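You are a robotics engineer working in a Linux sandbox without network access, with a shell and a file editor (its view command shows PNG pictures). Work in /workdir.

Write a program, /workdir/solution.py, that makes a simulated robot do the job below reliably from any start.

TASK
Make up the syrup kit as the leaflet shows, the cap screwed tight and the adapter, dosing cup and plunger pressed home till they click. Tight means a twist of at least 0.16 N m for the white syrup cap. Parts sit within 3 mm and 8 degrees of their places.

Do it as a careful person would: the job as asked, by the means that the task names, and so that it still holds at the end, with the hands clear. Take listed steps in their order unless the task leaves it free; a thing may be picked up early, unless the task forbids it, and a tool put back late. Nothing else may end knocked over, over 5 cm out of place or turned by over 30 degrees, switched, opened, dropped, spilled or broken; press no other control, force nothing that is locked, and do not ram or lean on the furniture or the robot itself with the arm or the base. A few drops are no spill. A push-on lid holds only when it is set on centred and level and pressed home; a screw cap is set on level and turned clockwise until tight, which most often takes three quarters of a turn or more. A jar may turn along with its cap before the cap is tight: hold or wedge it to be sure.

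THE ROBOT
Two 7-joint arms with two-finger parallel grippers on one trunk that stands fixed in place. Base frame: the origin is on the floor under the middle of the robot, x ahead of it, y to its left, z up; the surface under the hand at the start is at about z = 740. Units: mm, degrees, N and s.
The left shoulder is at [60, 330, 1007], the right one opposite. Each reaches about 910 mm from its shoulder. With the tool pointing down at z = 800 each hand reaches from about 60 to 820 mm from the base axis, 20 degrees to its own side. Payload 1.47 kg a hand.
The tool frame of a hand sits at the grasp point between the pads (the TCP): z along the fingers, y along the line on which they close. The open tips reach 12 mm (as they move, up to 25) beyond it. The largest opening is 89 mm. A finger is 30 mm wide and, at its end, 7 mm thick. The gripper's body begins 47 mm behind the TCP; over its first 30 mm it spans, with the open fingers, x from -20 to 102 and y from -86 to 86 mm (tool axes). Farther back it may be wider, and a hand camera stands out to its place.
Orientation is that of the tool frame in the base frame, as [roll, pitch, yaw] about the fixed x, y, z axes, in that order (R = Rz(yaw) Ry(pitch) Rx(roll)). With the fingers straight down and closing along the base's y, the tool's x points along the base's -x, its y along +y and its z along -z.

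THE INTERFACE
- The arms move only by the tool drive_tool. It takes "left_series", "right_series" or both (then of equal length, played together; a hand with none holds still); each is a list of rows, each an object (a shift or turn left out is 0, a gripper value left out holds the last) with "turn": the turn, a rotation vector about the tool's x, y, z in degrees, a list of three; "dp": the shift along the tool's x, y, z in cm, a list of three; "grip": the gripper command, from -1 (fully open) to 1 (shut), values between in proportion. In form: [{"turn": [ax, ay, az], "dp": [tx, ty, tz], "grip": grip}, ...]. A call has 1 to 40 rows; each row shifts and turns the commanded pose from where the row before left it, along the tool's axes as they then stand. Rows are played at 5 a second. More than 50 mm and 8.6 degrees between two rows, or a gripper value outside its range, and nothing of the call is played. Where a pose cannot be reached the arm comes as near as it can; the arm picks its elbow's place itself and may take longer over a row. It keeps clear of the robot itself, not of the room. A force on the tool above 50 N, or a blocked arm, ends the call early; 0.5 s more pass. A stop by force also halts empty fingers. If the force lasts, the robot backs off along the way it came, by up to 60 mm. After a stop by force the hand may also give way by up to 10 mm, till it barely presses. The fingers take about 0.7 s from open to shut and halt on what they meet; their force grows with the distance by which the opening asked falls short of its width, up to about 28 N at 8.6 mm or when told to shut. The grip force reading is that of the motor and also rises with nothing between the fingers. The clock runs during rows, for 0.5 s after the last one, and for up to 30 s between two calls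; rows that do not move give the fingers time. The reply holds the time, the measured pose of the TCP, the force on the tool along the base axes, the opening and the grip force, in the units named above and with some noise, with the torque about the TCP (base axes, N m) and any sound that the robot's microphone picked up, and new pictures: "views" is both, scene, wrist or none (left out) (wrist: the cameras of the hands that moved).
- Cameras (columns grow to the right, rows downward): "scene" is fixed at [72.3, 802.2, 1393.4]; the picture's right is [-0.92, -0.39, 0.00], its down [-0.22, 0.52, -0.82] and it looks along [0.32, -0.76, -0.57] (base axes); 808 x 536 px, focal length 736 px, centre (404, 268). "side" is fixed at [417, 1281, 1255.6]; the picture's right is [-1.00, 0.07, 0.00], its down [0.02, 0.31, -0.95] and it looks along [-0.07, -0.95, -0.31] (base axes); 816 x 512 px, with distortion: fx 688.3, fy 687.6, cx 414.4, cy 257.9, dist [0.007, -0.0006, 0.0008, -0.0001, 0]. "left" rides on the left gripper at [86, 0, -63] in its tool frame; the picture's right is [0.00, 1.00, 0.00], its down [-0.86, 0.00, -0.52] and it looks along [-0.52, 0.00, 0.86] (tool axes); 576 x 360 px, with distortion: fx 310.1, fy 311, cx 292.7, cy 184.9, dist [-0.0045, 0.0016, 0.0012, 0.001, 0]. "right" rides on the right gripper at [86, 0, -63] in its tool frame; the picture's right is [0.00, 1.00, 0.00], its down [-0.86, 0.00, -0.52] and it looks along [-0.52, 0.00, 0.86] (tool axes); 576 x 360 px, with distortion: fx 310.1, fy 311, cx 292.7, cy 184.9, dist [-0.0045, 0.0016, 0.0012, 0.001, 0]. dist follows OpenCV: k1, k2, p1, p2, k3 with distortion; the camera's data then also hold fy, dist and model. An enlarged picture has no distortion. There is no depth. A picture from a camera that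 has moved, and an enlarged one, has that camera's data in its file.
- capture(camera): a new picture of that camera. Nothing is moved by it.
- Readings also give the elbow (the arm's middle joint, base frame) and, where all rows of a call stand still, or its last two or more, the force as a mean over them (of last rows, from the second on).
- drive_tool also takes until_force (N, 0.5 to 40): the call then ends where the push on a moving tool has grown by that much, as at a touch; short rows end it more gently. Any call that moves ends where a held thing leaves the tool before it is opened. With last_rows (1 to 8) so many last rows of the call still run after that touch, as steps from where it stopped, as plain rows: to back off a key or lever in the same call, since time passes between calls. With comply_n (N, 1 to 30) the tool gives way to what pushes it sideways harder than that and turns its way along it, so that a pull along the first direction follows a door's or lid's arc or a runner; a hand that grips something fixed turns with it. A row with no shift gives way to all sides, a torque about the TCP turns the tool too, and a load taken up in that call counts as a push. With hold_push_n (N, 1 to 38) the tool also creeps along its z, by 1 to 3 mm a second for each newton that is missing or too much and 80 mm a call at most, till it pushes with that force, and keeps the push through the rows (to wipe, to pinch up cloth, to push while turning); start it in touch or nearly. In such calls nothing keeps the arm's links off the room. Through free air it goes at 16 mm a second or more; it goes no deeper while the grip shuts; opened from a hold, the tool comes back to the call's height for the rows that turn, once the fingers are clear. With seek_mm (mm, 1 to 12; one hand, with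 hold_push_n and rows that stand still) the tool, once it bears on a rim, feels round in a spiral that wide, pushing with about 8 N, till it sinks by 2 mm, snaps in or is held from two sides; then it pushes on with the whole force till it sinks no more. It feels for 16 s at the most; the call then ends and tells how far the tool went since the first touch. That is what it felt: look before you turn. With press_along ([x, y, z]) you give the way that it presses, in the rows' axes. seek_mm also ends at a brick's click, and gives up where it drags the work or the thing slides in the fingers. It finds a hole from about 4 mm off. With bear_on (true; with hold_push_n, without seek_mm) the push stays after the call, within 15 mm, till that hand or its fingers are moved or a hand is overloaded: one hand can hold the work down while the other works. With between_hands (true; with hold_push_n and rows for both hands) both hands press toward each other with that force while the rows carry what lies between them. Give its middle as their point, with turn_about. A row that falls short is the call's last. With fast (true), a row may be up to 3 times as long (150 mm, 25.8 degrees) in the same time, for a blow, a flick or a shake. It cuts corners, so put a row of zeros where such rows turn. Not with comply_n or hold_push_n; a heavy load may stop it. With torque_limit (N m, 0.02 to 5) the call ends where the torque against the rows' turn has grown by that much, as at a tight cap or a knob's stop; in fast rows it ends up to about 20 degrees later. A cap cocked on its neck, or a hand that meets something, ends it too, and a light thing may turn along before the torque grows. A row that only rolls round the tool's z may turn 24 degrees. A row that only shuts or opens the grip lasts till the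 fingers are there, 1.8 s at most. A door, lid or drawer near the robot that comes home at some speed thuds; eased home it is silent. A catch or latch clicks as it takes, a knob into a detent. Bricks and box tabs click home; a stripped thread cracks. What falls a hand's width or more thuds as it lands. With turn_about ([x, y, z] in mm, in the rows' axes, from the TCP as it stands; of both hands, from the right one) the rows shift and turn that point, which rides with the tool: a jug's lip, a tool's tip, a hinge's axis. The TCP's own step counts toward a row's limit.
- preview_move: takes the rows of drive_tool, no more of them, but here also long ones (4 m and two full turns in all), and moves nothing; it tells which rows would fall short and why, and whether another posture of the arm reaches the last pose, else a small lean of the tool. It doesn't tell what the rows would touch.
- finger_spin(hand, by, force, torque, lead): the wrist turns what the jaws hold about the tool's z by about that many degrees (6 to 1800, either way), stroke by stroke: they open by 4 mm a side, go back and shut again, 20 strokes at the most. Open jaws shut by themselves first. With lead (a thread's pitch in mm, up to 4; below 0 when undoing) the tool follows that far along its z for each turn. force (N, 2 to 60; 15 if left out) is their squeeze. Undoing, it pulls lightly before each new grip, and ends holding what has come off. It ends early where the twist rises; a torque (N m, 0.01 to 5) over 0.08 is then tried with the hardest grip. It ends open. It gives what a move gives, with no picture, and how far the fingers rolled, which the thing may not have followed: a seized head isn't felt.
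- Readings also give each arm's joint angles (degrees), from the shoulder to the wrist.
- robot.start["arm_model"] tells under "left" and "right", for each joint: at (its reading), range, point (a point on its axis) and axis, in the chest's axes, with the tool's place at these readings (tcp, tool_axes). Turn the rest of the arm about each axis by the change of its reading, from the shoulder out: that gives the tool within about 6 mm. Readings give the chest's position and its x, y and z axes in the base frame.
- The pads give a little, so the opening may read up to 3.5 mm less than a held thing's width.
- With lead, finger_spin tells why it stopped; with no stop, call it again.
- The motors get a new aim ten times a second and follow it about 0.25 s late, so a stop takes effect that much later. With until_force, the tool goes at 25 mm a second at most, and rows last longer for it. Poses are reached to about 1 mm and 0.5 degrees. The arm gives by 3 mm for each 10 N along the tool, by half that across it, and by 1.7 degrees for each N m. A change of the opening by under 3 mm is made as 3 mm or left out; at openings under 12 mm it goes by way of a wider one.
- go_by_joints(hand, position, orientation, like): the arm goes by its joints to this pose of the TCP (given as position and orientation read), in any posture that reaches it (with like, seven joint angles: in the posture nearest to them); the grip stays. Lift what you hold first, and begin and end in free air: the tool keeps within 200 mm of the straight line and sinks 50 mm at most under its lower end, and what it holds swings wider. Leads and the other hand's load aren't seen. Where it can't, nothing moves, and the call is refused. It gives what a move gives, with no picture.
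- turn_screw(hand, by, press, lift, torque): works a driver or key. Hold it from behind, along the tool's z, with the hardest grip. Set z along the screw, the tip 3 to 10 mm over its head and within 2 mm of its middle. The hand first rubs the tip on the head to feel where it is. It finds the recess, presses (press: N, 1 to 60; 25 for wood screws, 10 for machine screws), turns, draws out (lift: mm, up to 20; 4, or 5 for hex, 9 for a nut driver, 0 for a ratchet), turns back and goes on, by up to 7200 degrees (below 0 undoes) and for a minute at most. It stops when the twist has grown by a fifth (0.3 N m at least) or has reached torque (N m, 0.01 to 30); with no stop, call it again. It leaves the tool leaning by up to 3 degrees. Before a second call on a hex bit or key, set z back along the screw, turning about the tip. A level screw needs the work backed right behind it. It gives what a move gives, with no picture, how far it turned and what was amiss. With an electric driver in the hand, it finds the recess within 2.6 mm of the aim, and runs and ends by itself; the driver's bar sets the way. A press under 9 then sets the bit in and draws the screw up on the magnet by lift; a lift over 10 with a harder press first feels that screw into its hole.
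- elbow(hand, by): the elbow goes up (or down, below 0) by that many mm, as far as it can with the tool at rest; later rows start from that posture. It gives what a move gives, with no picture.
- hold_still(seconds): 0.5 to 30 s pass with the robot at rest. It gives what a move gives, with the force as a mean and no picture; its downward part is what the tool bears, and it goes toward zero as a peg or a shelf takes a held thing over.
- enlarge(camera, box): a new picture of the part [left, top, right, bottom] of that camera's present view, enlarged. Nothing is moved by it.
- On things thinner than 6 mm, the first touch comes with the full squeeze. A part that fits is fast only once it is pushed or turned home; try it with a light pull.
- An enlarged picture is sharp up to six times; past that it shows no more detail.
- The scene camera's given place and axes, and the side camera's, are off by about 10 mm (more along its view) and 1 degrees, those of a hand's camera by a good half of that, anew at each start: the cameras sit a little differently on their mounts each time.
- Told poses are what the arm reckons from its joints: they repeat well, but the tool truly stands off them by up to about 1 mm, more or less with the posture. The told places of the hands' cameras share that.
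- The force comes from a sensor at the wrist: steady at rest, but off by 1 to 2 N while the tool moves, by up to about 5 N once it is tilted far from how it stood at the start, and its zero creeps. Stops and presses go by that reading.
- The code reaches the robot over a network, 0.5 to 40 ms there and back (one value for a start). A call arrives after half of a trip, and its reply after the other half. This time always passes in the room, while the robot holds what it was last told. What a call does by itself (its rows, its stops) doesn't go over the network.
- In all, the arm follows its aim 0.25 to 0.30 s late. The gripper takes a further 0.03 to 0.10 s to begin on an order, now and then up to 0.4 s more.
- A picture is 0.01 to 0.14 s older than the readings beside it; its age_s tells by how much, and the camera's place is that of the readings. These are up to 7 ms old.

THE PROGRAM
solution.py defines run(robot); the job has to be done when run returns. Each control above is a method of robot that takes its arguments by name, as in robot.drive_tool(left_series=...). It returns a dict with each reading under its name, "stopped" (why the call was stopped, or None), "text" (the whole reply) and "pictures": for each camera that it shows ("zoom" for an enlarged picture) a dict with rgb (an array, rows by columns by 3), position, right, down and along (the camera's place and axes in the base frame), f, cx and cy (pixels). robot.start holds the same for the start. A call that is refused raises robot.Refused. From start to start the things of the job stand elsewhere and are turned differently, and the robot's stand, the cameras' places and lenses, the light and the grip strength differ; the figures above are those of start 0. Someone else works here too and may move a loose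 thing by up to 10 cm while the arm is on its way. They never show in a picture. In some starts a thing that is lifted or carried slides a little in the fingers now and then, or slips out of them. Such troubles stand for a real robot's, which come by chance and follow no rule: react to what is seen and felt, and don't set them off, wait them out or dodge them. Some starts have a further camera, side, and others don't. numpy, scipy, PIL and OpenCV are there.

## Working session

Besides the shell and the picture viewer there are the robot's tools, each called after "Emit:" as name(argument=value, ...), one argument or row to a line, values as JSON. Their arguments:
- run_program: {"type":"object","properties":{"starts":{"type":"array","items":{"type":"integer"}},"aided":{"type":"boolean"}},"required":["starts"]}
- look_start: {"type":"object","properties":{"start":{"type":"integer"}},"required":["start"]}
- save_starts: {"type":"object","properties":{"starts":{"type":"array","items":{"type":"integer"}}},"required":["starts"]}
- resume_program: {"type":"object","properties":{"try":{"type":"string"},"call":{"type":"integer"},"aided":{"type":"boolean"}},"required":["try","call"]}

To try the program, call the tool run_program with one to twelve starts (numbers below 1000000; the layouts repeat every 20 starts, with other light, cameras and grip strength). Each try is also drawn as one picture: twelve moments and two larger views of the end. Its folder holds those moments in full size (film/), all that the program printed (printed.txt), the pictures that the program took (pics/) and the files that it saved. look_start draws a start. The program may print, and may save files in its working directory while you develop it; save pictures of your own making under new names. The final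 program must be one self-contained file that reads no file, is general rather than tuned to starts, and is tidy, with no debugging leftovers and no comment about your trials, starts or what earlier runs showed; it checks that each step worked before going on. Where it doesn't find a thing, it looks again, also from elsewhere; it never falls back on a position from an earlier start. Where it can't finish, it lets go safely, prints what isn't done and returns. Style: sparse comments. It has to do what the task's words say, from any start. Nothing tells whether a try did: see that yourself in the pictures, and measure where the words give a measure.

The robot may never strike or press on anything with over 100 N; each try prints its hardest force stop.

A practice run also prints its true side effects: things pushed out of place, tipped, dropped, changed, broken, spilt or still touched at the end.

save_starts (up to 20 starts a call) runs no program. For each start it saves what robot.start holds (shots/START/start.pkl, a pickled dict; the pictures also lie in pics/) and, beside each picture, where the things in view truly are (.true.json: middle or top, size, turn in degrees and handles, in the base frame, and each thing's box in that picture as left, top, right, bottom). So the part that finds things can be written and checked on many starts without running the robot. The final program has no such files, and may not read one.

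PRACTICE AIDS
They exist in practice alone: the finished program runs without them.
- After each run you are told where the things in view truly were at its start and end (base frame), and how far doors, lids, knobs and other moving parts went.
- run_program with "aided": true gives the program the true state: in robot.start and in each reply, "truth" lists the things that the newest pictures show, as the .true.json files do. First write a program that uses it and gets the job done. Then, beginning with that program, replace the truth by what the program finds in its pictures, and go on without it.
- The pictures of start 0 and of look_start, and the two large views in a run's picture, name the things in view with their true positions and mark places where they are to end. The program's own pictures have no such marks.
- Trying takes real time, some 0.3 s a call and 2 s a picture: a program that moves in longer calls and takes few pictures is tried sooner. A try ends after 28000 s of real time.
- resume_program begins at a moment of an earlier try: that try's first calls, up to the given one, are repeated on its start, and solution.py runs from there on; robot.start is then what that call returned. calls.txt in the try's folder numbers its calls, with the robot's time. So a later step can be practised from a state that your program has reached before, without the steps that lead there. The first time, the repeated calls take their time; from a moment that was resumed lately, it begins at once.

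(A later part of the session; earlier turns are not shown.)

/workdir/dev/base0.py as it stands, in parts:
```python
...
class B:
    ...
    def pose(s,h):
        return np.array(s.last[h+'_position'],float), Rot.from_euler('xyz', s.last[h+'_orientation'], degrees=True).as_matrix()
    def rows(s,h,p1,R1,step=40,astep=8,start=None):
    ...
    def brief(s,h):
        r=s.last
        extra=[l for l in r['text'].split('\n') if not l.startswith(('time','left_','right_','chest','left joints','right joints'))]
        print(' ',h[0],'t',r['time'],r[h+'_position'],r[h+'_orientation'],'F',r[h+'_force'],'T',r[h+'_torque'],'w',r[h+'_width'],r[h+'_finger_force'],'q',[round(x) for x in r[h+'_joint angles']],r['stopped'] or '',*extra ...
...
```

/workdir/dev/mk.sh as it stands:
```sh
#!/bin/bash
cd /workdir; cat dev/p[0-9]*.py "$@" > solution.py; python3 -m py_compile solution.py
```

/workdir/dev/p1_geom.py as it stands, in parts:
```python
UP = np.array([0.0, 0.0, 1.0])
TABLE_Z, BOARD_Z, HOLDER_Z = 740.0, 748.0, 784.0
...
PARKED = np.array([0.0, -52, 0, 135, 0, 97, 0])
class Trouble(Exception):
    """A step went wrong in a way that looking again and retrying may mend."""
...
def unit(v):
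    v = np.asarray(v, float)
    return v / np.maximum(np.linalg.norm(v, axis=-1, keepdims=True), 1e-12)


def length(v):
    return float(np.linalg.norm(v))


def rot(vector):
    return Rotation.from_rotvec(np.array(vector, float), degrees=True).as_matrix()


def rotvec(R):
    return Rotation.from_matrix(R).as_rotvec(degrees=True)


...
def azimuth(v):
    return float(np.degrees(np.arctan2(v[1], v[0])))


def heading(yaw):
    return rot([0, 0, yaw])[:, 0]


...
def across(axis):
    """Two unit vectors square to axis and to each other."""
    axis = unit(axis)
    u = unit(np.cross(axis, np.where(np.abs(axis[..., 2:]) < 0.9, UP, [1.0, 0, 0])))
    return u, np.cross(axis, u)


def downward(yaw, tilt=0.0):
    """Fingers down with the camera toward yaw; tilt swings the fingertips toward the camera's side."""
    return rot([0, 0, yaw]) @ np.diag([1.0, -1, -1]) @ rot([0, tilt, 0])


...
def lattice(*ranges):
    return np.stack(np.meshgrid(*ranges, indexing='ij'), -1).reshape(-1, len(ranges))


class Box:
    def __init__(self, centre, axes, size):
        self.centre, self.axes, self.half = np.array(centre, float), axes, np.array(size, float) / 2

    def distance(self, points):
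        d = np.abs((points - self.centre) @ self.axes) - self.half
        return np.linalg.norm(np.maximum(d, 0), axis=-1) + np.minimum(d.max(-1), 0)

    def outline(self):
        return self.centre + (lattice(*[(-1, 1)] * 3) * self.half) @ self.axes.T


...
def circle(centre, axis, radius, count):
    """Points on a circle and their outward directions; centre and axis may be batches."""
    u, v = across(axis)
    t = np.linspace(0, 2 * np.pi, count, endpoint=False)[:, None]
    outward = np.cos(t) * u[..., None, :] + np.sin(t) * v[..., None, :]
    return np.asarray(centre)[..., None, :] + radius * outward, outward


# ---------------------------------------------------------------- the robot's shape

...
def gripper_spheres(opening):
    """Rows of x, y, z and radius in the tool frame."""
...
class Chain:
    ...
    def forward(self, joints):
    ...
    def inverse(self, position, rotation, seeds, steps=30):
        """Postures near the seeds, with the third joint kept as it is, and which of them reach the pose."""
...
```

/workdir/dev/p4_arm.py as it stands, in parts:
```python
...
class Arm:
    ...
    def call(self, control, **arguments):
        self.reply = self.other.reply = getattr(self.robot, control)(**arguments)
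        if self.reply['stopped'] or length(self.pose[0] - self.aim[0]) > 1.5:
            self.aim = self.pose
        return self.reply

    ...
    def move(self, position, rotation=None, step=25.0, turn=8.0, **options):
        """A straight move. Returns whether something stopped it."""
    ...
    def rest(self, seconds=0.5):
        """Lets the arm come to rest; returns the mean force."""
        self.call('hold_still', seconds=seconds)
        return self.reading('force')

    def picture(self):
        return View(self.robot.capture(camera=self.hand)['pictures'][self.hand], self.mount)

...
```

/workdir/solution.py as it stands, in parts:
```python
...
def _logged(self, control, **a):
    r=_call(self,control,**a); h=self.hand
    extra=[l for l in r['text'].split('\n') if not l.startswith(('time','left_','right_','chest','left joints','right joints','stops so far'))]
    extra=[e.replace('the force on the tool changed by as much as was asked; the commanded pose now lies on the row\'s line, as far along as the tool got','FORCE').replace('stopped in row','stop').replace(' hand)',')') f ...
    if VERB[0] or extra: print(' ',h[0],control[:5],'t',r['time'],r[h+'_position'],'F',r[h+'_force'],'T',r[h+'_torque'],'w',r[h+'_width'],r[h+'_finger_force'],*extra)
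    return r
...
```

View /workdir/view/a.png

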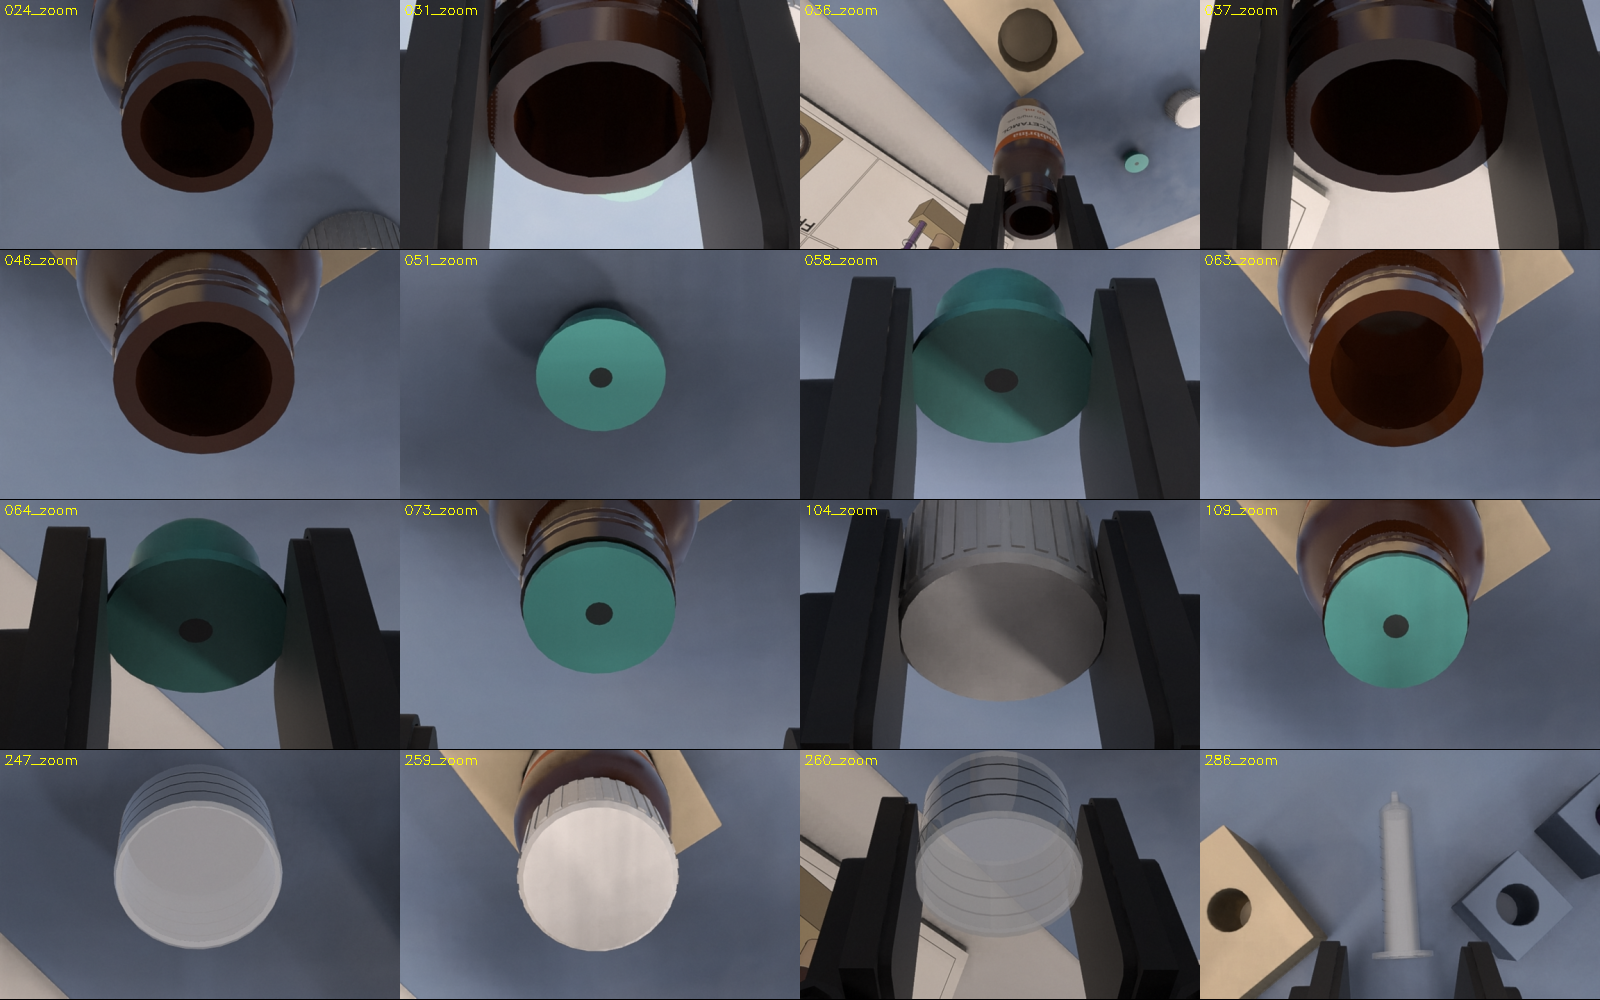

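```bash
cd /workdir; mkdir -p dev/old; cp dev/p2_vision.py dev/old/p2_v1.txt; cp dev/p4_arm.py dev/old/p4_v1.txt; mv dev/e[1-9].py dev/e10.py dev/e11.py dev/x_common.py dev/base0.py dev/kin0.py dev/old/
python3 - <<'EOF'
s=open('dev/p1_geom.py').read()
a=s.index('class Box:'); b=s.index('# ---------------------------------------------------------------- the robot\'s shape')
s=s[:a]+'''def upright(axis):
    """A rotation whose third column is axis and whose second is level."""
    side = across(axis)[0]
    return np.array([np.cross(side, unit(axis)), side, unit(axis)]).T


def box_distance(points, low, high):
    d = np.maximum(np.array(low) - points, points - np.array(high))
    return np.linalg.norm(np.maximum(d, 0), axis=-1) + np.minimum(d.max(-1), 0)


def ring(centre, radius, count):
    """A level circle as an outline: rows of a point and its tangent."""
    t = np.linspace(0, 2 * np.pi, count, endpoint=False)
    outward = np.stack([np.cos(t), np.sin(t), 0 * t], -1)
    return np.stack([centre + radius * outward, np.cross(UP, outward)], 1)


def line(start, end, count):
    points = np.linspace(start, end, 2 * count + 1)[1::2]
    return np.stack([points, np.tile(unit(np.subtract(end, start)), (count, 1))], 1)


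def rectangle(low, high, spacing):
    corners = np.array([[low[0], low[1], 0], [high[0], low[1], 0], [high[0], high[1], 0], [low[0], high[1], 0]])
    return np.vstack([line(a, b, int(length(b - a) / spacing)) for a, b in zip(corners, np.roll(corners, -1, 0))])


'''+s[b:]
open('dev/p1_geom.py','w').write(s)
EOF
cat > dev/p2_vision.py <<'EOF'
# ---------------------------------------------------------------- pictures

CAMERA_PLACE = np.array([86.0, 0.0, -63.0])
CAMERA_AXES = np.array([[0, 1, 0], [-0.8555, 0, -0.5178], [-0.5178, 0, 0.8555]]).T
CAMERA_FOCAL, CAMERA_CENTRE, CAMERA_SIZE = 310.5, np.array([292.7, 184.9]), np.array([576, 360])


class View:
    """A picture and its camera. mount is the camera's shift and turn off its told place; screen: spheres in the way."""

    def __init__(self, picture, mount, screen):
        self.shade = np.log(picture['rgb'].astype(np.float32) + 10)
        self.size = np.array(self.shade.shape[1::-1])
        self.told = np.array(picture['position'], float), np.array([picture[k] for k in ('right', 'down', 'along')]).T
        self.focal = np.array([picture['f'], picture.get('fy', picture['f'])])
        self.centre = np.array([picture['cx'], picture['cy']]) - 0.5
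        self.screen = screen
        self.remount(mount)

    def remount(self, mount):
        self.eye, self.axes = self.told[0] + self.told[1] @ mount[:3], self.told[1] @ rot(mount[3:])

    def project(self, points):
        local = (points - self.eye) @ self.axes
        return self.centre + self.focal * local[..., :2] / np.maximum(local[..., 2:], 1)

    def onto(self, pixels, z):
        """Where the pixels' rays meet the level z."""
        flat = (np.asarray(pixels, float) - self.centre) / self.focal
        rays = np.concatenate([flat, np.ones_like(flat[..., :1])], -1) @ self.axes.T
        return self.eye + rays * (z - self.eye[2]) / np.minimum(rays[..., 2:], -1e-3)

    def scale(self, point):
        """Pixels to a millimetre at that point."""
        return self.focal[0] / max((point - self.eye) @ self.axes[:, 2], 20)

    def shows(self, points):
        pixels = self.project(points)
        return np.all((pixels >= 3) & (pixels < self.size - 3), -1) & ~screened(self.eye, points, self.screen)


def screened(eye, points, spheres):
    """Which points the spheres hide from the eye."""
    rays, centres = points - eye, spheres[:, :3] - eye
    along = np.clip(unit(rays) @ centres.T, 0, np.linalg.norm(rays, axis=-1, keepdims=True))
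    return ((centres ** 2).sum(-1) - 2 * along * (unit(rays) @ centres.T) + along ** 2 < spheres[:, 3] ** 2).any(-1)


def sample(image, pixels):
    flat = pixels.reshape(-1, 2).astype(np.float32)
    padded = np.resize(flat, (len(flat) // 1024 + 1, 1024, 2))
    values = cv2.remap(image, padded, None, cv2.INTER_LINEAR, borderMode=cv2.BORDER_REPLICATE)
    return values.reshape(-1, *image.shape[2:])[:len(flat)].reshape(pixels.shape[:-1] + image.shape[2:])


def blur(image, sigma):
    return cv2.GaussianBlur(image, (0, 0), sigma)


def chroma(shade):
    return shade[..., ::2] - shade[..., 1:2]


def scan(view, outlines, plane, span, cell):
    """Slides each outline over a plane (a pose) by up to span; returns its best score and the shift that gives it."""
    origin, axes = plane
    eye = (view.eye - origin) @ axes
    marks = []
    for outline in outlines:
        ends = (np.stack([outline[:, 0], outline[:, 0] + 0.1 * outline[:, 1]]) - origin) @ axes
        start, end = (eye + (ends - eye) * eye[2] / (eye[2] - ends[..., 2:]))[..., :2]
        bearing = np.round(np.arctan2(*(end - start).T[::-1]) * 8 / np.pi) % 8
        marks.append(np.column_stack([bearing, np.round(start / cell)]).astype(int))
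    steps = np.ceil(np.broadcast_to(span, 2) / cell).astype(int)
    low, high = np.vstack(marks)[:, 1:].min(0) - 2, np.vstack(marks)[:, 1:].max(0) + 3
    ranges = [np.arange(a - n, b + n) * cell for a, b, n in zip(low, high, steps)]
    pixels = view.project(origin + np.stack(np.meshgrid(*ranges, indexing='ij'), -1) @ axes[:, :2].T)
    flat = sample(blur(view.shade, max(0.5, 0.4 * cell * view.scale(origin))), pixels)
    du, dv = np.gradient(blur(flat, 0.8) - blur(flat, 3), axis=(0, 1))
    slopes = np.array([np.linalg.norm(dv * np.cos(t) - du * np.sin(t), axis=-1) for t in np.arange(8) * np.pi / 8])
    edges = slopes / (slopes + 1.5 * np.roll(slopes, 4, 0) + 0.02)
    edges = np.where(np.all((pixels > 2) & (pixels < view.size - 2), -1), edges, 0.2).astype(np.float32)
    found = []
    for mark in marks:
        total = np.zeros(2 * steps + 1, np.float32)
        for k, i, j in mark - [0, *low]:
            total += edges[k, i:i + total.shape[0], j:j + total.shape[1]]
        best = np.array(np.unravel_index(total.argmax(), total.shape))
        found.append((float(total.max()) / (len(mark) + 8), axes[:, :2] @ ((best - steps) * cell)))
    return found


def find_edges(view, outline, reach):
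    """For each outline point: its pixel, its normal, and how far along that an edge lies (pixels; nan for none)."""
    pixels = view.project(outline[:, 0])
    along = unit(view.project(outline[:, 0] + 0.1 * outline[:, 1]) - pixels)
    normals = along[:, ::-1] * [1, -1]
    offsets = np.arange(-np.ceil(reach) - 4, np.ceil(reach) + 4.1, 0.5)
    spots = pixels[:, None] + offsets[:, None] * normals[:, None]
    profile = np.mean([sample(view.shade, spots + k * along[:, None]) for k in (-2, -1, 0, 1, 2)], 0)
    slope = np.linalg.norm(2 * ndimage.gaussian_filter1d(profile, 2, axis=1, order=1, mode='nearest'), axis=-1)
    faint = np.clip(3 * np.percentile(slope, 25), 0.008, 0.03)
    before, peak, after = slope[:, :-2], slope[:, 1:-1], slope[:, 2:]
    merit = np.where((peak > faint) & (peak >= before) & (peak > after), peak ** 0.3, 0)
    merit *= np.exp(-0.5 * (offsets[1:-1] / reach) ** 2) * (np.abs(offsets[1:-1]) <= reach)
    best = np.arange(len(merit)), merit.argmax(1)
    between = 0.25 * (after - before)[best] / np.maximum((2 * peak - before - after)[best], 1e-6)
    return pixels, normals, np.where(merit[best] > 0, offsets[1:-1][best[1]] + between, np.nan)


def fit(outline_at, pose, views, spread, reach, frame=np.eye(3)):
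    """Moves a pose till its outline lies on edges. spread: the shifts and turns to be expected, in the frame's axes.

    Returns the pose and the share of the outline that found its edge.
    """
    weight, moved = 1 / np.maximum(spread, 1e-4) ** 2, np.zeros(6)
    for reach in (reach, reach, reach / 2, reach / 3, reach / 5):
        rows, misses, grain = [], [], []
        for view in views:
            outline = outline_at(pose, view)
            if len(outline) < 12:
                return pose, 0.0
            points, scale = outline[:, 0], view.scale(outline[:, 0].mean(0))
            pixels, normals, offsets = find_edges(view, outline, max(reach * scale, 2.0))
            motions = [*frame.T, *(np.radians(np.cross(axis, points - pose[0])) for axis in frame.T)]
            rows.append(np.stack([((view.project(points + m / 100) - pixels) * normals).sum(-1) for m in motions], -1)
                        * 100 / scale)
            misses.append(np.nan_to_num(offsets / scale, nan=1e3))
            grain.append(np.full(len(points), max(0.22, 0.7 / scale)))
        rows, misses, grain = np.vstack(rows), np.concatenate(misses), np.concatenate(grain)
        width, step = np.maximum(reach / 3, 0.7 * grain), np.zeros(6)
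        for _ in range(6):
            trust = 40 * len(views) / len(rows) / width ** 2 / (1 + ((misses - rows @ step) / width) ** 2) ** 2
            step = np.linalg.solve(rows.T * trust @ rows + np.diag(weight), rows.T * trust @ misses - weight * moved)
        moved += step
        pose = pose[0] + frame @ step[:3], rot(frame @ step[3:]) @ pose[1]
    return pose, float(np.mean(np.abs(misses - rows @ step) < grain))


EOF
cat > dev/p3_things.py <<'EOF'
# ---------------------------------------------------------------- the things on the table

class Thing:
    """Something of known shape, made of boxes, with an outline to know it by. Its pose is None till it is found."""

    def __init__(self, name, marks, boxes):
        self.name, self.marks, self.boxes, self.pose = name, marks, boxes, None

    def point(self, local, pose=None):
        origin, axes = pose or self.pose
        return origin + np.asarray(local, float) @ axes.T

    def distance(self, points):
        local = (points - self.pose[0]) @ self.pose[1]
        return np.min([box_distance(local, *box) for box in self.boxes], 0)

    def hulls(self):
        return [self.point(lattice(*zip(*box))) for box in self.boxes]

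    def edges(self, eye):
        return self.marks

    def outline(self, pose, eye):
        outline = self.edges((eye - pose[0]) @ pose[1]) @ pose[1].T
        outline[:, 0] += pose[0]
        return outline


class Part(Thing):
    """A round part. Its origin is the middle of its top; profile and marks are rows of a radius and a depth below that."""

    def __init__(self, name, profile, marks, tint, width, grasp):
        super().__init__(name, marks, None)
        self.radii, self.depths = np.array(profile, float).T
        self.height, self.radius = self.depths[-1], self.radii.max()
        self.tint, self.width, self.grasp = np.array(tint), width, grasp
        bends = np.abs(np.diff(np.degrees(np.arctan2(np.diff(self.radii), np.diff(self.depths)))))
        rims = [corner for corner, bend in zip(profile, [90, *bends, 90]) if bend > 35]
        self.rims = np.vstack([ring(-d * UP, r, int(np.clip(3.5 * r, 10, 56))) for r, d in rims + marks])

    def distance(self, points):
        local = (points - self.pose[0]) @ self.pose[1]
        flat = np.stack([np.hypot(local[..., 0], local[..., 1]), -local[..., 2]], -1)
        return np.min([box_distance(flat, (-99, d0), (max(r0, r1), d1)) for r0, r1, d0, d1 in self.stages()], 0)

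    def stages(self):
        return [s for s in zip(self.radii, self.radii[1:], self.depths, self.depths[1:]) if s[3] > s[2]]

    def hulls(self):
        return [self.point(self.rims[:, 0])]

    def spheres(self):
        """Rows of x, y, z and radius that roughly fill the part."""
        depths = np.linspace(min(self.height / 2, 8), self.height - min(self.height / 2, 8), int(self.height / 10))
        return np.column_stack([-np.outer(depths, UP), np.interp(depths, self.depths, self.radii) + 2])

    def drop(self, axis):
        """How far the origin lies above the lowest point when the part leans along axis."""
        return float(np.max(self.depths * axis[2] + self.radii * np.hypot(axis[0], axis[1])))

    def edges(self, eye):
        pieces = [self.rims]
        for r0, r1, d0, d1 in self.stages():
            cosine = (r0 - (r1 - r0) / (d1 - d0) * (eye[2] + d0)) / max(np.hypot(eye[0], eye[1]), 1e-6)
            for side in (1, -1) if abs(cosine) < 1 and d1 - d0 > 2.2 else ():
                outward = heading(azimuth(eye) + side * np.degrees(np.arccos(cosine)))
                pieces.append(line(r0 * outward - d0 * UP, r1 * outward - d1 * UP, int((d1 - d0) / 1.8) + 1))
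        outline = np.vstack(pieces)
        path = outline[:, :1] + np.geomspace(0.3, 100, 36)[:, None] * unit(eye - outline[:, :1])
        girth = np.interp(-path[..., 2], self.depths, self.radii, 0, 0)
        return outline[~(np.hypot(path[..., 0], path[..., 1]) < girth - 0.08).any(1)]


class Room:
    BIG_HOLE, SMALL_HOLE, PLUNGER_STAND = [-22.05, 0, 0], [34.07, 0, 0], [-39, -175, 80]

    def __init__(self):
        self.board = Thing('board', rectangle((-150, -330), (150, 330), 8), [((-150, -330, -8), (150, 330, 0))])
        self.stands = Thing('stands', None, [((-55, y - 16, 0), (-23, y + 16, 26)) for y in (-175, -128)])
        self.holder = Thing('holder', np.vstack([rectangle((-52.07, -28), (52.07, 28), 4), ring(self.BIG_HOLE, 20.65, 48),
                                                 ring(self.SMALL_HOLE, 8.18, 24)]), [((-52, -28, -36), (52, 28, 0))])
        self.leaflet = Thing('leaflet', np.vstack([rectangle((38, 15), (165, 85), 5), ring([73, 50, 0], 24, 30)]),
                             [((-215, -10, -120), (215, 300, 3))])
        self.bottle = Part('bottle', [(12.47, 0), (12.47, 18), (15.5, 22), (18.3, 27), (19.7, 32), (20, 36), (20, 94)],
                           [(9.35, 0)], (0.25, -0.1), 24.8, 16)
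        self.adapter = Part('adapter', [(12.05, 0), (12.05, 2), (9, 2), (9, 12.5)], [(2.13, 0)], (-0.5, -0.05), 23.9, 4)
        self.cap = Part('cap', [(15, 0), (15.9, 0.9), (15.9, 20)], [], (0, 0), 30.8, 12)
        self.cup = Part('cup', [(18.05, 0), (18.05, 21)], [], (0, 0), 34.8, 10)
        self.barrel = Part('barrel', [(13, 0), (13, 2), (7.6, 2), (7.6, 66.5), (5.2, 69), (2, 69), (2, 76)],
                           [(5.6, 0)], (0, 0), 14.2, 0)
        self.plunger = Part('plunger', [(9.05, 0), (9.05, 2), (5.2, 2), (5.2, 80)], [], (0.35, 0.65), 17.5, 8)
        self.parts = [self.bottle, self.adapter, self.cap, self.cup, self.barrel, self.plunger]

    def things(self, ignore=()):
        things = [self.board, self.stands, self.holder, self.leaflet, *self.parts]
        return [thing for thing in things if thing.pose and thing not in ignore]

    def distance(self, points, ignore=()):
        """To the table, the wall on the right, the robot's stand and the things found so far."""
        bounds = [points[..., 2] - TABLE_Z, points[..., 1] + 545, box_distance(points, (-300, -420, 0), (130, 420, 920))]
        return np.min(bounds + [thing.distance(points) for thing in self.things(ignore)], 0)

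    def level(self, point):
        """The height of the board or the table under a point."""
        return BOARD_Z if self.board.distance(np.array([point[0], point[1], BOARD_Z - 1])) < 0 else TABLE_Z

    def seen(self, thing):
        """A function that gives what a view shows of the thing's outline at a pose."""
        def outline_at(pose, view):
            outline = thing.outline(pose, view.eye)
            outline = outline[view.shows(outline[:, 0])]
            path = outline[:, :1] + np.geomspace(1.5, 200, 24)[:, None] * unit(view.eye - outline[:, :1])
            for other in self.things([thing, self.board, self.leaflet]):
                clear = (other.distance(path) > -0.3).all(1)
                outline, path = outline[clear], path[clear]
            return outline
        return outline_at


EOF
python3 - <<'EOF'
s=open('/workdir/dev/p4_arm.py').read()
a=s.index('    def picture(self):')
s=s[:a]+'''    def screen(self, pose=None):
        """Spheres, in the base frame, for the fingers and what they hold."""
        position, R = pose or self.pose
        spheres = gripper_spheres(self.opening)
        spheres = np.vstack([spheres[spheres[:, 0] < 20], self.load])
        return np.column_stack([position + spheres[:, :3] @ R.T, spheres[:, 3]])

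    def pixels(self, points, pose=None):
        """Where points lie in the camera's full picture, and how deep."""
        position, R = pose or self.pose
        axes = R @ CAMERA_AXES
        local = (np.atleast_2d(points) - position - R @ CAMERA_PLACE - axes @ self.mount[:3]) @ axes @ rot(self.mount[3:])
        depth = np.maximum(local[:, 2:], 1)
        return CAMERA_CENTRE + CAMERA_FOCAL * local[:, :2] / depth, depth

    def picture(self):
        return View(self.robot.capture(camera=self.hand)['pictures'][self.hand], self.mount, self.screen())

    def close_up(self, points, margin):
        """An enlarged picture that takes in the points, with a margin (mm) around them."""
        pixels, depth = self.pixels(points)
        half = np.ptp(pixels, axis=0) / 2 + CAMERA_FOCAL * margin / depth.min()
        half = CAMERA_SIZE * np.clip((half / CAMERA_SIZE).max(), 1 / 12, 0.48)
        middle = np.clip((pixels.min(0) + pixels.max(0)) / 2, half, CAMERA_SIZE - half)
        box = [int(round(v)) for v in (*(middle - half), *(middle + half))]
        return View(self.robot.enlarge(camera=self.hand, box=box)['pictures']['zoom'], self.mount, self.screen())

    def clearance(self, joints, opening=None, ignore=(), load=None):
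        """For each posture, the least gap to the room and the other arm."""
        hand = np.vstack([gripper_spheres(self.opening if opening is None else opening), self.load if load is None else load])
        centres, radii = self.chain.spheres(joints, hand)
        gaps = self.room.distance(centres, ignore) - radii - np.where(radii > 30, 12, 0)
        if self.other not in ignore:
            others, sizes = self.other.chain.spheres(self.other.joints, gripper_spheres(self.other.opening))
            big, large = radii > 8.5, sizes > 8.5
            between = np.linalg.norm(centres[:, big, None] - others[0, large], axis=-1) - sizes[large]
            gaps[:, big] = np.minimum(gaps[:, big], between.min(-1) - radii[big] - 25)
        return gaps.min(1)

    def postures(self, positions, rotations):
        """Elbow-up postures for a batch of poses, and which of them are reached."""
        positions = np.atleast_2d(positions)
        rotations = np.broadcast_to(rotations, (len(positions), 3, 3))
        way = positions - 200 * rotations[:, :, 2] - self.chain.points[0]
        bearing = np.degrees(np.arctan2(way[:, 1], way[:, 0]))
        yaw = np.degrees(np.arctan2(-rotations[:, 0, 1], rotations[:, 1, 1])) + 180
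        joints, reached = np.tile([0.0, 0, 0, 110, 0, 65, 0], (len(positions), 1)), np.zeros(len(positions), bool)
        joints[:, 0] = -self.chain.side * bearing
        joints[:, 6] = (self.chain.side * (yaw - bearing) + 180) % 360 - 180
        for wrist in (0, 70, -70):
            left = np.flatnonzero(~reached & (np.linalg.norm(way, axis=1) < 780))
            if len(left):
                found, good = self.chain.inverse(positions[left], rotations[left], joints[left] + [0, 0, 0, 0, wrist, 0, 0])
                good &= (np.abs(found[:, 4]) < 120) & (found[:, 5] > -50) & (found[:, 5] < 130) & (found[:, 3] > 25)
                joints[left[good]], reached[left[good]] = found[good], True
        return joints, reached

    def route(self, goal):
        """Postures that lead to the goal, as low as they can while keeping clear of things."""
        here = self.joints
        seeds = np.linspace(here, goal, int(np.abs(goal - here)[:6].max() / 35) + 2)
        tcp, tool = self.chain.forward(seeds)[:2]
        ways = [[goal]] if len(seeds) == 2 else []
        for rise, back in ((0, 0), (50, 0), (120, 30), (200, 80), (280, 140)):
            lifted = tcp + back * unit((self.chain.points[0] - tcp) * [1, 1, 0])
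            lifted[:, 2] = np.maximum(tcp[:, 2], max(tcp[[0, -1], 2].min() + rise, tcp[[0, -1], 2].max() if rise else 0))
            vias, reached = self.chain.inverse(lifted, tool, seeds)
            needed = reached & (np.linalg.norm(lifted - tcp, axis=1) > 15)
            ways.append([via if lift else seed for i, (via, seed, lift) in enumerate(zip(vias, seeds, needed))
                         if lift or 0 < i < len(seeds) - 1] + [goal])
        ways += [[np.append(PARKED[:6], roll), goal] for roll in (here[6], goal[6])]
        start, end = self.clearance(np.array([here, goal])) - 1
        for margin in (30, 12):
            for way in ways:
                path = np.vstack([np.linspace(a, b, int(np.abs(b - a).max() / 3) + 2) for a, b in zip([here] + way, way)])
                gone = np.linalg.norm(self.chain.forward(path)[0][:, None] - tcp[[0, -1]], axis=-1)
                if (self.clearance(path) >= np.minimum(margin, ([start, end] + gone / 8).min(1))).all():
                    return way
        raise Trouble(f'no free way for the {self.hand} arm')

    def travel(self, goal, pose=None):
        """Goes by the joints to a posture; pose is the exact pose that the posture stands for."""
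        for via in self.route(goal):
            start, count = self.joints, int(np.abs(via - self.joints)[:6].max() / 50) + 1
            for i in range(1, count + 1):
                joints = start + (via - start) * i / count
                exact = pose and via is goal and i == count
                self.step_to(joints, pose if exact else tuple(v[0] for v in self.chain.forward(joints)[:2]))

    def step_to(self, joints, pose):
        before, self.aim = self.aim, pose
        try:
            stopped = self.call('go_by_joints', hand=self.hand, position=pose[0].tolist(), like=joints.tolist(),
                                orientation=Rotation.from_matrix(pose[1]).as_euler('xyz', degrees=True).tolist())['stopped']
        except self.robot.Refused:
            self.aim = before
            stopped = np.abs(joints - self.joints).max() > 120 or self.move(*pose)
        if stopped or length(self.pose[0] - pose[0]) > 6:
            raise Trouble(f'the {self.hand} arm did not get to its goal')

    def go(self, position, rotation):
        joints, reached = self.postures(position, rotation)
        if not reached[0]:
            raise Trouble(f'a pose is out of the {self.hand} arm\\'s reach')
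        self.travel(joints[0], (position, rotation))

    def park(self):
        if np.abs(self.joints - PARKED)[:6].max() > 8:
            self.travel(np.append(PARKED[:6], np.clip(self.joints[6], -90, 90)))


def viewpoint(target, yaw, tilt, distance, aside=(0, 0)):
    """The tool's pose from which its camera sees the target at that distance."""
    R = downward(yaw, tilt)
    return target - distance * R @ CAMERA_AXES @ unit([*aside, 1]) - R @ CAMERA_PLACE, R


'''
open('/workdir/dev/p4_arm.py','w').write(s)
EOF
cat > dev/dbg.py <<'EOF'
import pickle, os, time
np.set_printoptions(precision=2, suppress=True, linewidth=170)
_call=Arm.call
VERB=[False]
def _logged(self, control, **a):
    r=_call(self,control,**a); h=self.hand
    extra=[l for l in r['text'].split('\n') if not l.startswith(('time','left_','right_','chest','left joints','right joints','stops so far'))]
    extra=[e.replace('the force on the tool changed by as much as was asked','FORCE').replace('stopped in row','stop').replace(' hand)',')').split('; the commanded')[0] for e in extra]
    if VERB[0] or extra: print('    ',h[0],control[:5],'t',r['time'],r[h+'_position'],'F',r[h+'_force'],'Tz',r[h+'_torque'][2],'w',r[h+'_width'],*extra)
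    return r
Arm.call=_logged
KNOWN={}
def truth(r):
    KNOWN.update({t['name'].split()[-1]:t for t in r.get('truth',[])}); return dict(KNOWN)
def true_pose(n,t):
    c=np.array(t['centre'],float); R=rot([0,0,t['yaw']])@rot([t['tilt'],0,0])
    if n=='board': return np.r_[c[:2],748],rot([0,0,t['yaw']+90])
    if n=='holder': return c+18*R[:,2],R
    if n=='leaflet':
        Z=rot([0,0,t['yaw']]); return c*[1,1,0]+[0,0,740]+Z@[0,-96,0],Z@rot([62,0,0])
    return c+R[:,2]*t['size'][2]/2,upright(R[:,2])
def truth_room(T,room=None):
    room=room or Room()
    for n,t in T.items(): getattr(room,n).pose=true_pose(n,t)
    room.stands.pose=room.board.pose
    return room
def arms_for(robot,room):
    L,R=Arm(robot,'left',room),Arm(robot,'right',room); L.other,R.other=R,L
    return L,R
def dump(name,o): pickle.dump(o,open(name+'.pkl','wb'))
def rgb_of(v): return np.clip(np.exp(v.shade)-9.5,0,255).astype('u1')
def raw(v): return dict(rgb=rgb_of(v),position=v.told[0],right=v.told[1][:,0],down=v.told[1][:,1],along=v.told[1][:,2],f=v.focal[0],fy=v.focal[1],cx=v.centre[0]+.5,cy=v.centre[1]+.5,screen=v.screen,mount=np.r_[(v.eye-v.told[0])@v.told[1],rotvec(v.told[1].T@v.axes)])
def cooked(d,mount=None): return View(d,d['mount'] if mount is None else mount,d['screen'])
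EOF
cat > dev/off.py <<'EOF'
import glob,sys,json,os
for f in sorted(glob.glob('/workdir/dev/p[0-9]*.py'))+['/workdir/dev/dbg.py']: exec(compile(open(f).read(),f,'exec'))
class Rb:
    def __init__(s,st): s.start=st
def shot(s):
    T={}
    for f in glob.glob(f'/workdir/shots/{s}/pics/*.true.json'):
        for t in json.load(open(f))['things']: T[t['name'].split()[-1]]=t
    return pickle.load(open(f'/workdir/shots/{s}/start.pkl','rb')),T
def grid(ims,cols,w=None,out='/workdir/view/a.png'):
    if w: ims=[cv2.resize(i,(w,int(w*i.shape[0]/i.shape[1])),interpolation=cv2.INTER_AREA) for i in ims]
    H=max(i.shape[0] for i in ims); W=max(i.shape[1] for i in ims)
    ims=[np.pad(i,((0,H-i.shape[0]),(0,W-i.shape[1]),(0,0))) for i in ims]
    while len(ims)%cols: ims.append(np.zeros_like(ims[0]))
    cv2.imwrite(out,np.vstack([np.hstack(ims[i:i+cols]) for i in range(0,len(ims),cols)]))
def show(v,pts=None,text='',r=9):
    im=np.ascontiguousarray(rgb_of(v)[:,:,::-1])
    if pts is not None and len(pts):
        for p in v.project(pts):
            if np.abs(p).max()<5000: cv2.circle(im,(int(round(p[0]*8)),int(round(p[1]*8))),r,(0,255,0),-1,16,3)
    cv2.putText(im,text,(4,20),0,.7,(0,255,255),2,16)
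    return im
EOF
cat > /tmp/t.py <<'EOF'
exec(open('/workdir/dev/off.py').read())
st,T=shot(0); room=Room(); L,R=arms_for(Rb(st),room)
for a in(L,R):
  for x,y,yaw,tilt in((400,190,0,40),(560,120,0,40),(290,230,0,31),(300,200,180,10),(330,130,180,15),(430,30,0,35)):
    Rm=downward(yaw,tilt); p=np.array([x,y*a.chain.side,1200])-Rm@CAMERA_PLACE
    q,ok=a.postures(p,Rm); print(a.hand,x,y,yaw,tilt,p.round(),q[0].round(),ok,a.clearance(q,ignore=[a.other]))
for s in range(20):
    st,T=shot(s); r=truth_room(T)
    if r.leaflet.pose: print(s,r.leaflet.pose[0].round(),[(p.name[:3],*((p.point([0,0,-p.height/2])-r.leaflet.pose[0])@rot([0,0,T['leaflet']['yaw']]))[:2].round().astype(int).tolist()) for p in r.parts if p.pose and r.leaflet.distance(p.pose[0])<110], sorted(set(['bottle','adapter','cap','cup','barrel','plunger','holder','board'])-set(T)))
EOF
python3 /tmp/t.py
```

```text
left 400 190 0 40 [ 375.  190. 1096.] [ 36. -54.   0. 152. -29.  52.  48.] [ True] [15.]
left 560 120 0 40 [ 535.  120. 1096.] [ 29. -16.   0. 127. -31.  37.  49.] [ True] [15.]
left 290 230 0 31 [ 249.  230. 1102.] [ 57. -75.   0. 151. -26.  86.  55.] [ True] [15.]
left 300 200 180 10 [ 374.  200. 1123.] [  20.  -18.    0.  108.    3.   99. -160.] [ True] [15.]
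left 330 130 180 15 [ 397.  130. 1117.] [  26.   -4.    0.   96.    7.  102. -153.] [ True] [15.]
left 430 30 0 35 [ 396.   30. 1099.] [ 54. -23.   0. 128. -33.  57.  67.] [ True] [15.]
right 400 190 0 40 [ 375. -190. 1096.] [ 36. -54.   0. 152. -29.  52.  48.] [ True] [-25.46]
right 560 120 0 40 [ 535. -120. 1096.] [ 29. -16.   0. 127. -31.  37.  49.] [ True] [15.]
right 290 230 0 31 [ 249. -230. 1102.] [ 57. -75.   0. 151. -26.  86.  55.] [ True] [-114.05]
right 300 200 180 10 [ 374. -200. 1123.] [  20.  -18.    0.  108.    3.   99. -160.] [ True] [15.]
right 330 130 180 15 [ 397. -130. 1117.] [  26.   -4.    0.   96.    7.  102. -153.] [ True] [15.]
right 430 30 0 35 [ 396.  -30. 1099.] [ 54. -23.   0. 128. -33.  57.  67.] [ True] [15.]
0 [613.  -2. 740.] [('ada', -232, -98), ('cup', 123, -66)] []
1 [577.  -8. 740.] [('bar', -50, -48)] []
4 [ 705. -111.  740.] [] []
5 [718.  27. 740.] [('ada', 22, -65)] []
6 [643. -50. 740.] [('bar', 229, -42)] []
7 [636.  74. 740.] [] []
8 [648.  28. 740.] [('bar', -115, -25)] []
10 [630. -99. 740.] [('cup', 288, -54)] []Traceback (most recent call last):
  File "/tmp/t.py", line 8, in <module>
    st,T=shot(s); r=truth_room(T)
                    ~~~~~~~~~~^^^
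  File "/workdir/dev/dbg.py", line 24, in truth_room
    for n,t in T.items(): getattr(room,n).pose=true_pose(n,t)
                          ~~~~~~~^^^^^^^^
AttributeError: 'Room' object has no attribute 'gun'
```

```bash
cd /workdir; sed -i 's/(130, 420, 920)/(130, 420, 880)/' dev/p3_things.py; sed -i "s/    for n,t in T.items(): getattr(room,n).pose=true_pose(n,t)/    for n,t in T.items():\n        if hasattr(room,n): getattr(room,n).pose=true_pose(n,t)/" dev/dbg.py
cat > dev/c1.py <<'EOF'
def run(robot):
    T=truth(robot.start); room=Room(); L,R=arms_for(robot,room); out=[]
    for a in sorted((L,R),key=lambda a:-abs(a.pose[0][1])): a.park()
    for a in (L,R):
        for x,y,yaw,tilt in((340,200,180,22),(540,160,0,38)):
            Rm=downward(yaw,tilt); a.go(np.array([x,y*a.chain.side,1200])-Rm@CAMERA_PLACE,Rm); a.rest()
            r=robot.capture(camera=a.hand); T=truth(r); v=View(r['pictures'][a.hand],a.mount,a.screen()); z={}
            tr_=truth_room(T)
            for p in tr_.parts+[tr_.holder]:
                if p.pose is None: continue
                c=np.vstack(p.hulls()); m=c.mean(0)
                if v.shows(c).all() and (p is tr_.holder or (m[1]*a.chain.side>-20 and (m[0]<470 if yaw else m[0]>400))): z[p.name]=raw(a.close_up(m,62 if p.height>50 else 40) if p is not tr_.holder else a.close_up(c,12))
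            out.append(dict(hand=a.hand,wide=raw(v),zoom=z))
        a.park()
    dump('survey',dict(views=out,T=T))
EOF
dev/mk.sh dev/dbg.py dev/c1.py; sed -i 's/a.close_up(m,62 if p.height>50 else 40) if p is not tr_.holder else a.close_up(c,12)/a.close_up(c,12) if p is tr_.holder else a.close_up(m,62 if p.height>50 else 40)/' dev/c1.py; dev/mk.sh dev/dbg.py dev/c1.py
```

```text
(no output)
```

Emit:
run_program(
  starts=[20,21],
  aided=true,
)

```text
start 20: the program ran to its end; ended at 34 s after 35 calls; force stops 0; side effects: none; picture: runs/022_start20/film.png
truly, at the start (base frame, mm): beige kit holder middle [421.0, 50.0, 766.0], turned -89.0 degrees; brown syrup bottle middle [322.0, 169.0, 795.0], turned 101.0 degrees; oral syringe barrel middle [283.0, 34.0, 758.0], turned -140.0 degrees; teal neck adapter middle [507.0, 226.0, 754.0], turned 49.0 degrees; white syrup cap middle [401.0, 362.0, 758.0], turned -125.0 degrees; clear dosing cup middle [551.0, -127.0, 756.0], turned 5.0 degrees; purple plunger middle [353.0, -126.0, 788.0], turned -89.0 degrees; syrup work board middle [391.0, 49.0, 757.0], turned -89.0 degrees; syrup leaflet middle [709.0, 1.0, 873.0], turned -88.0 degrees
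truly, at the end (base frame, mm): beige kit holder middle [421.0, 50.0, 766.0], turned -89.0 degrees; brown syrup bottle middle [322.0, 169.0, 795.0], turned 101.0 degrees; oral syringe barrel middle [283.0, 34.0, 758.0], turned -140.0 degrees; teal neck adapter middle [507.0, 226.0, 754.0], turned 49.0 degrees; white syrup cap middle [401.0, 362.0, 758.0], turned -125.0 degrees; clear dosing cup middle [551.0, -127.0, 756.0], turned 5.0 degrees; purple plunger middle [353.0, -126.0, 788.0], turned -89.0 degrees

start 21: the program ran to its end; ended at 38 s after 35 calls; force stops 0; side effects: none; picture: runs/022_start21/film.png
truly, at the start (base frame, mm): beige kit holder middle [411.0, -91.0, 766.0], turned -86.0 degrees; brown syrup bottle middle [504.0, -94.0, 795.0], turned -26.0 degrees; oral syringe barrel middle [528.0, 41.0, 755.0], turned 41.0 degrees; teal neck adapter middle [432.0, -178.0, 754.0], turned -78.0 degrees; white syrup cap middle [332.0, -109.0, 758.0], turned 62.0 degrees; clear dosing cup middle [486.0, -347.0, 759.0], turned -117.0 degrees; purple plunger middle [354.0, -270.0, 788.0], turned -86.0 degrees; syrup leaflet middle [673.0, -6.0, 873.0], turned -89.0 degrees; syrup work board middle [381.0, -93.0, 757.0], turned -86.0 degrees
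truly, at the end (base frame, mm): beige kit holder middle [411.0, -91.0, 766.0], turned -86.0 degrees; brown syrup bottle middle [504.0, -94.0, 795.0], turned -26.0 degrees; oral syringe barrel middle [528.0, 41.0, 755.0], turned 41.0 degrees; teal neck adapter middle [432.0, -178.0, 754.0], turned -78.0 degrees; white syrup cap middle [332.0, -109.0, 758.0], turned 62.0 degrees; clear dosing cup middle [486.0, -347.0, 759.0], turned -117.0 degrees; purple plunger middle [354.0, -270.0, 788.0], turned -86.0 degrees; syrup work board middle [381.0, -93.0, 757.0], turned -86.0 degrees
```

```bash
cd /workdir; cat > /tmp/t.py <<'EOF'
exec(open('/workdir/dev/off.py').read())
ims=[]
for s in sys.argv[1:]:
    d=pickle.load(open(glob.glob(f'/workdir/runs/*_start{s}/survey.pkl')[-1],'rb'))
    for v in d['views']: ims.append(show(cooked(v['wide']),text=f'{s} {v["hand"]}')); print(list(v['zoom']))
grid(ims,4,440)
EOF
python3 /tmp/t.py 20 21
```

```text
['bottle', 'cap', 'barrel', 'holder']
['adapter']
['plunger', 'holder']
['cup']
['holder']
['barrel']
['adapter', 'cap', 'plunger', 'holder']
['bottle', 'adapter', 'holder']
```

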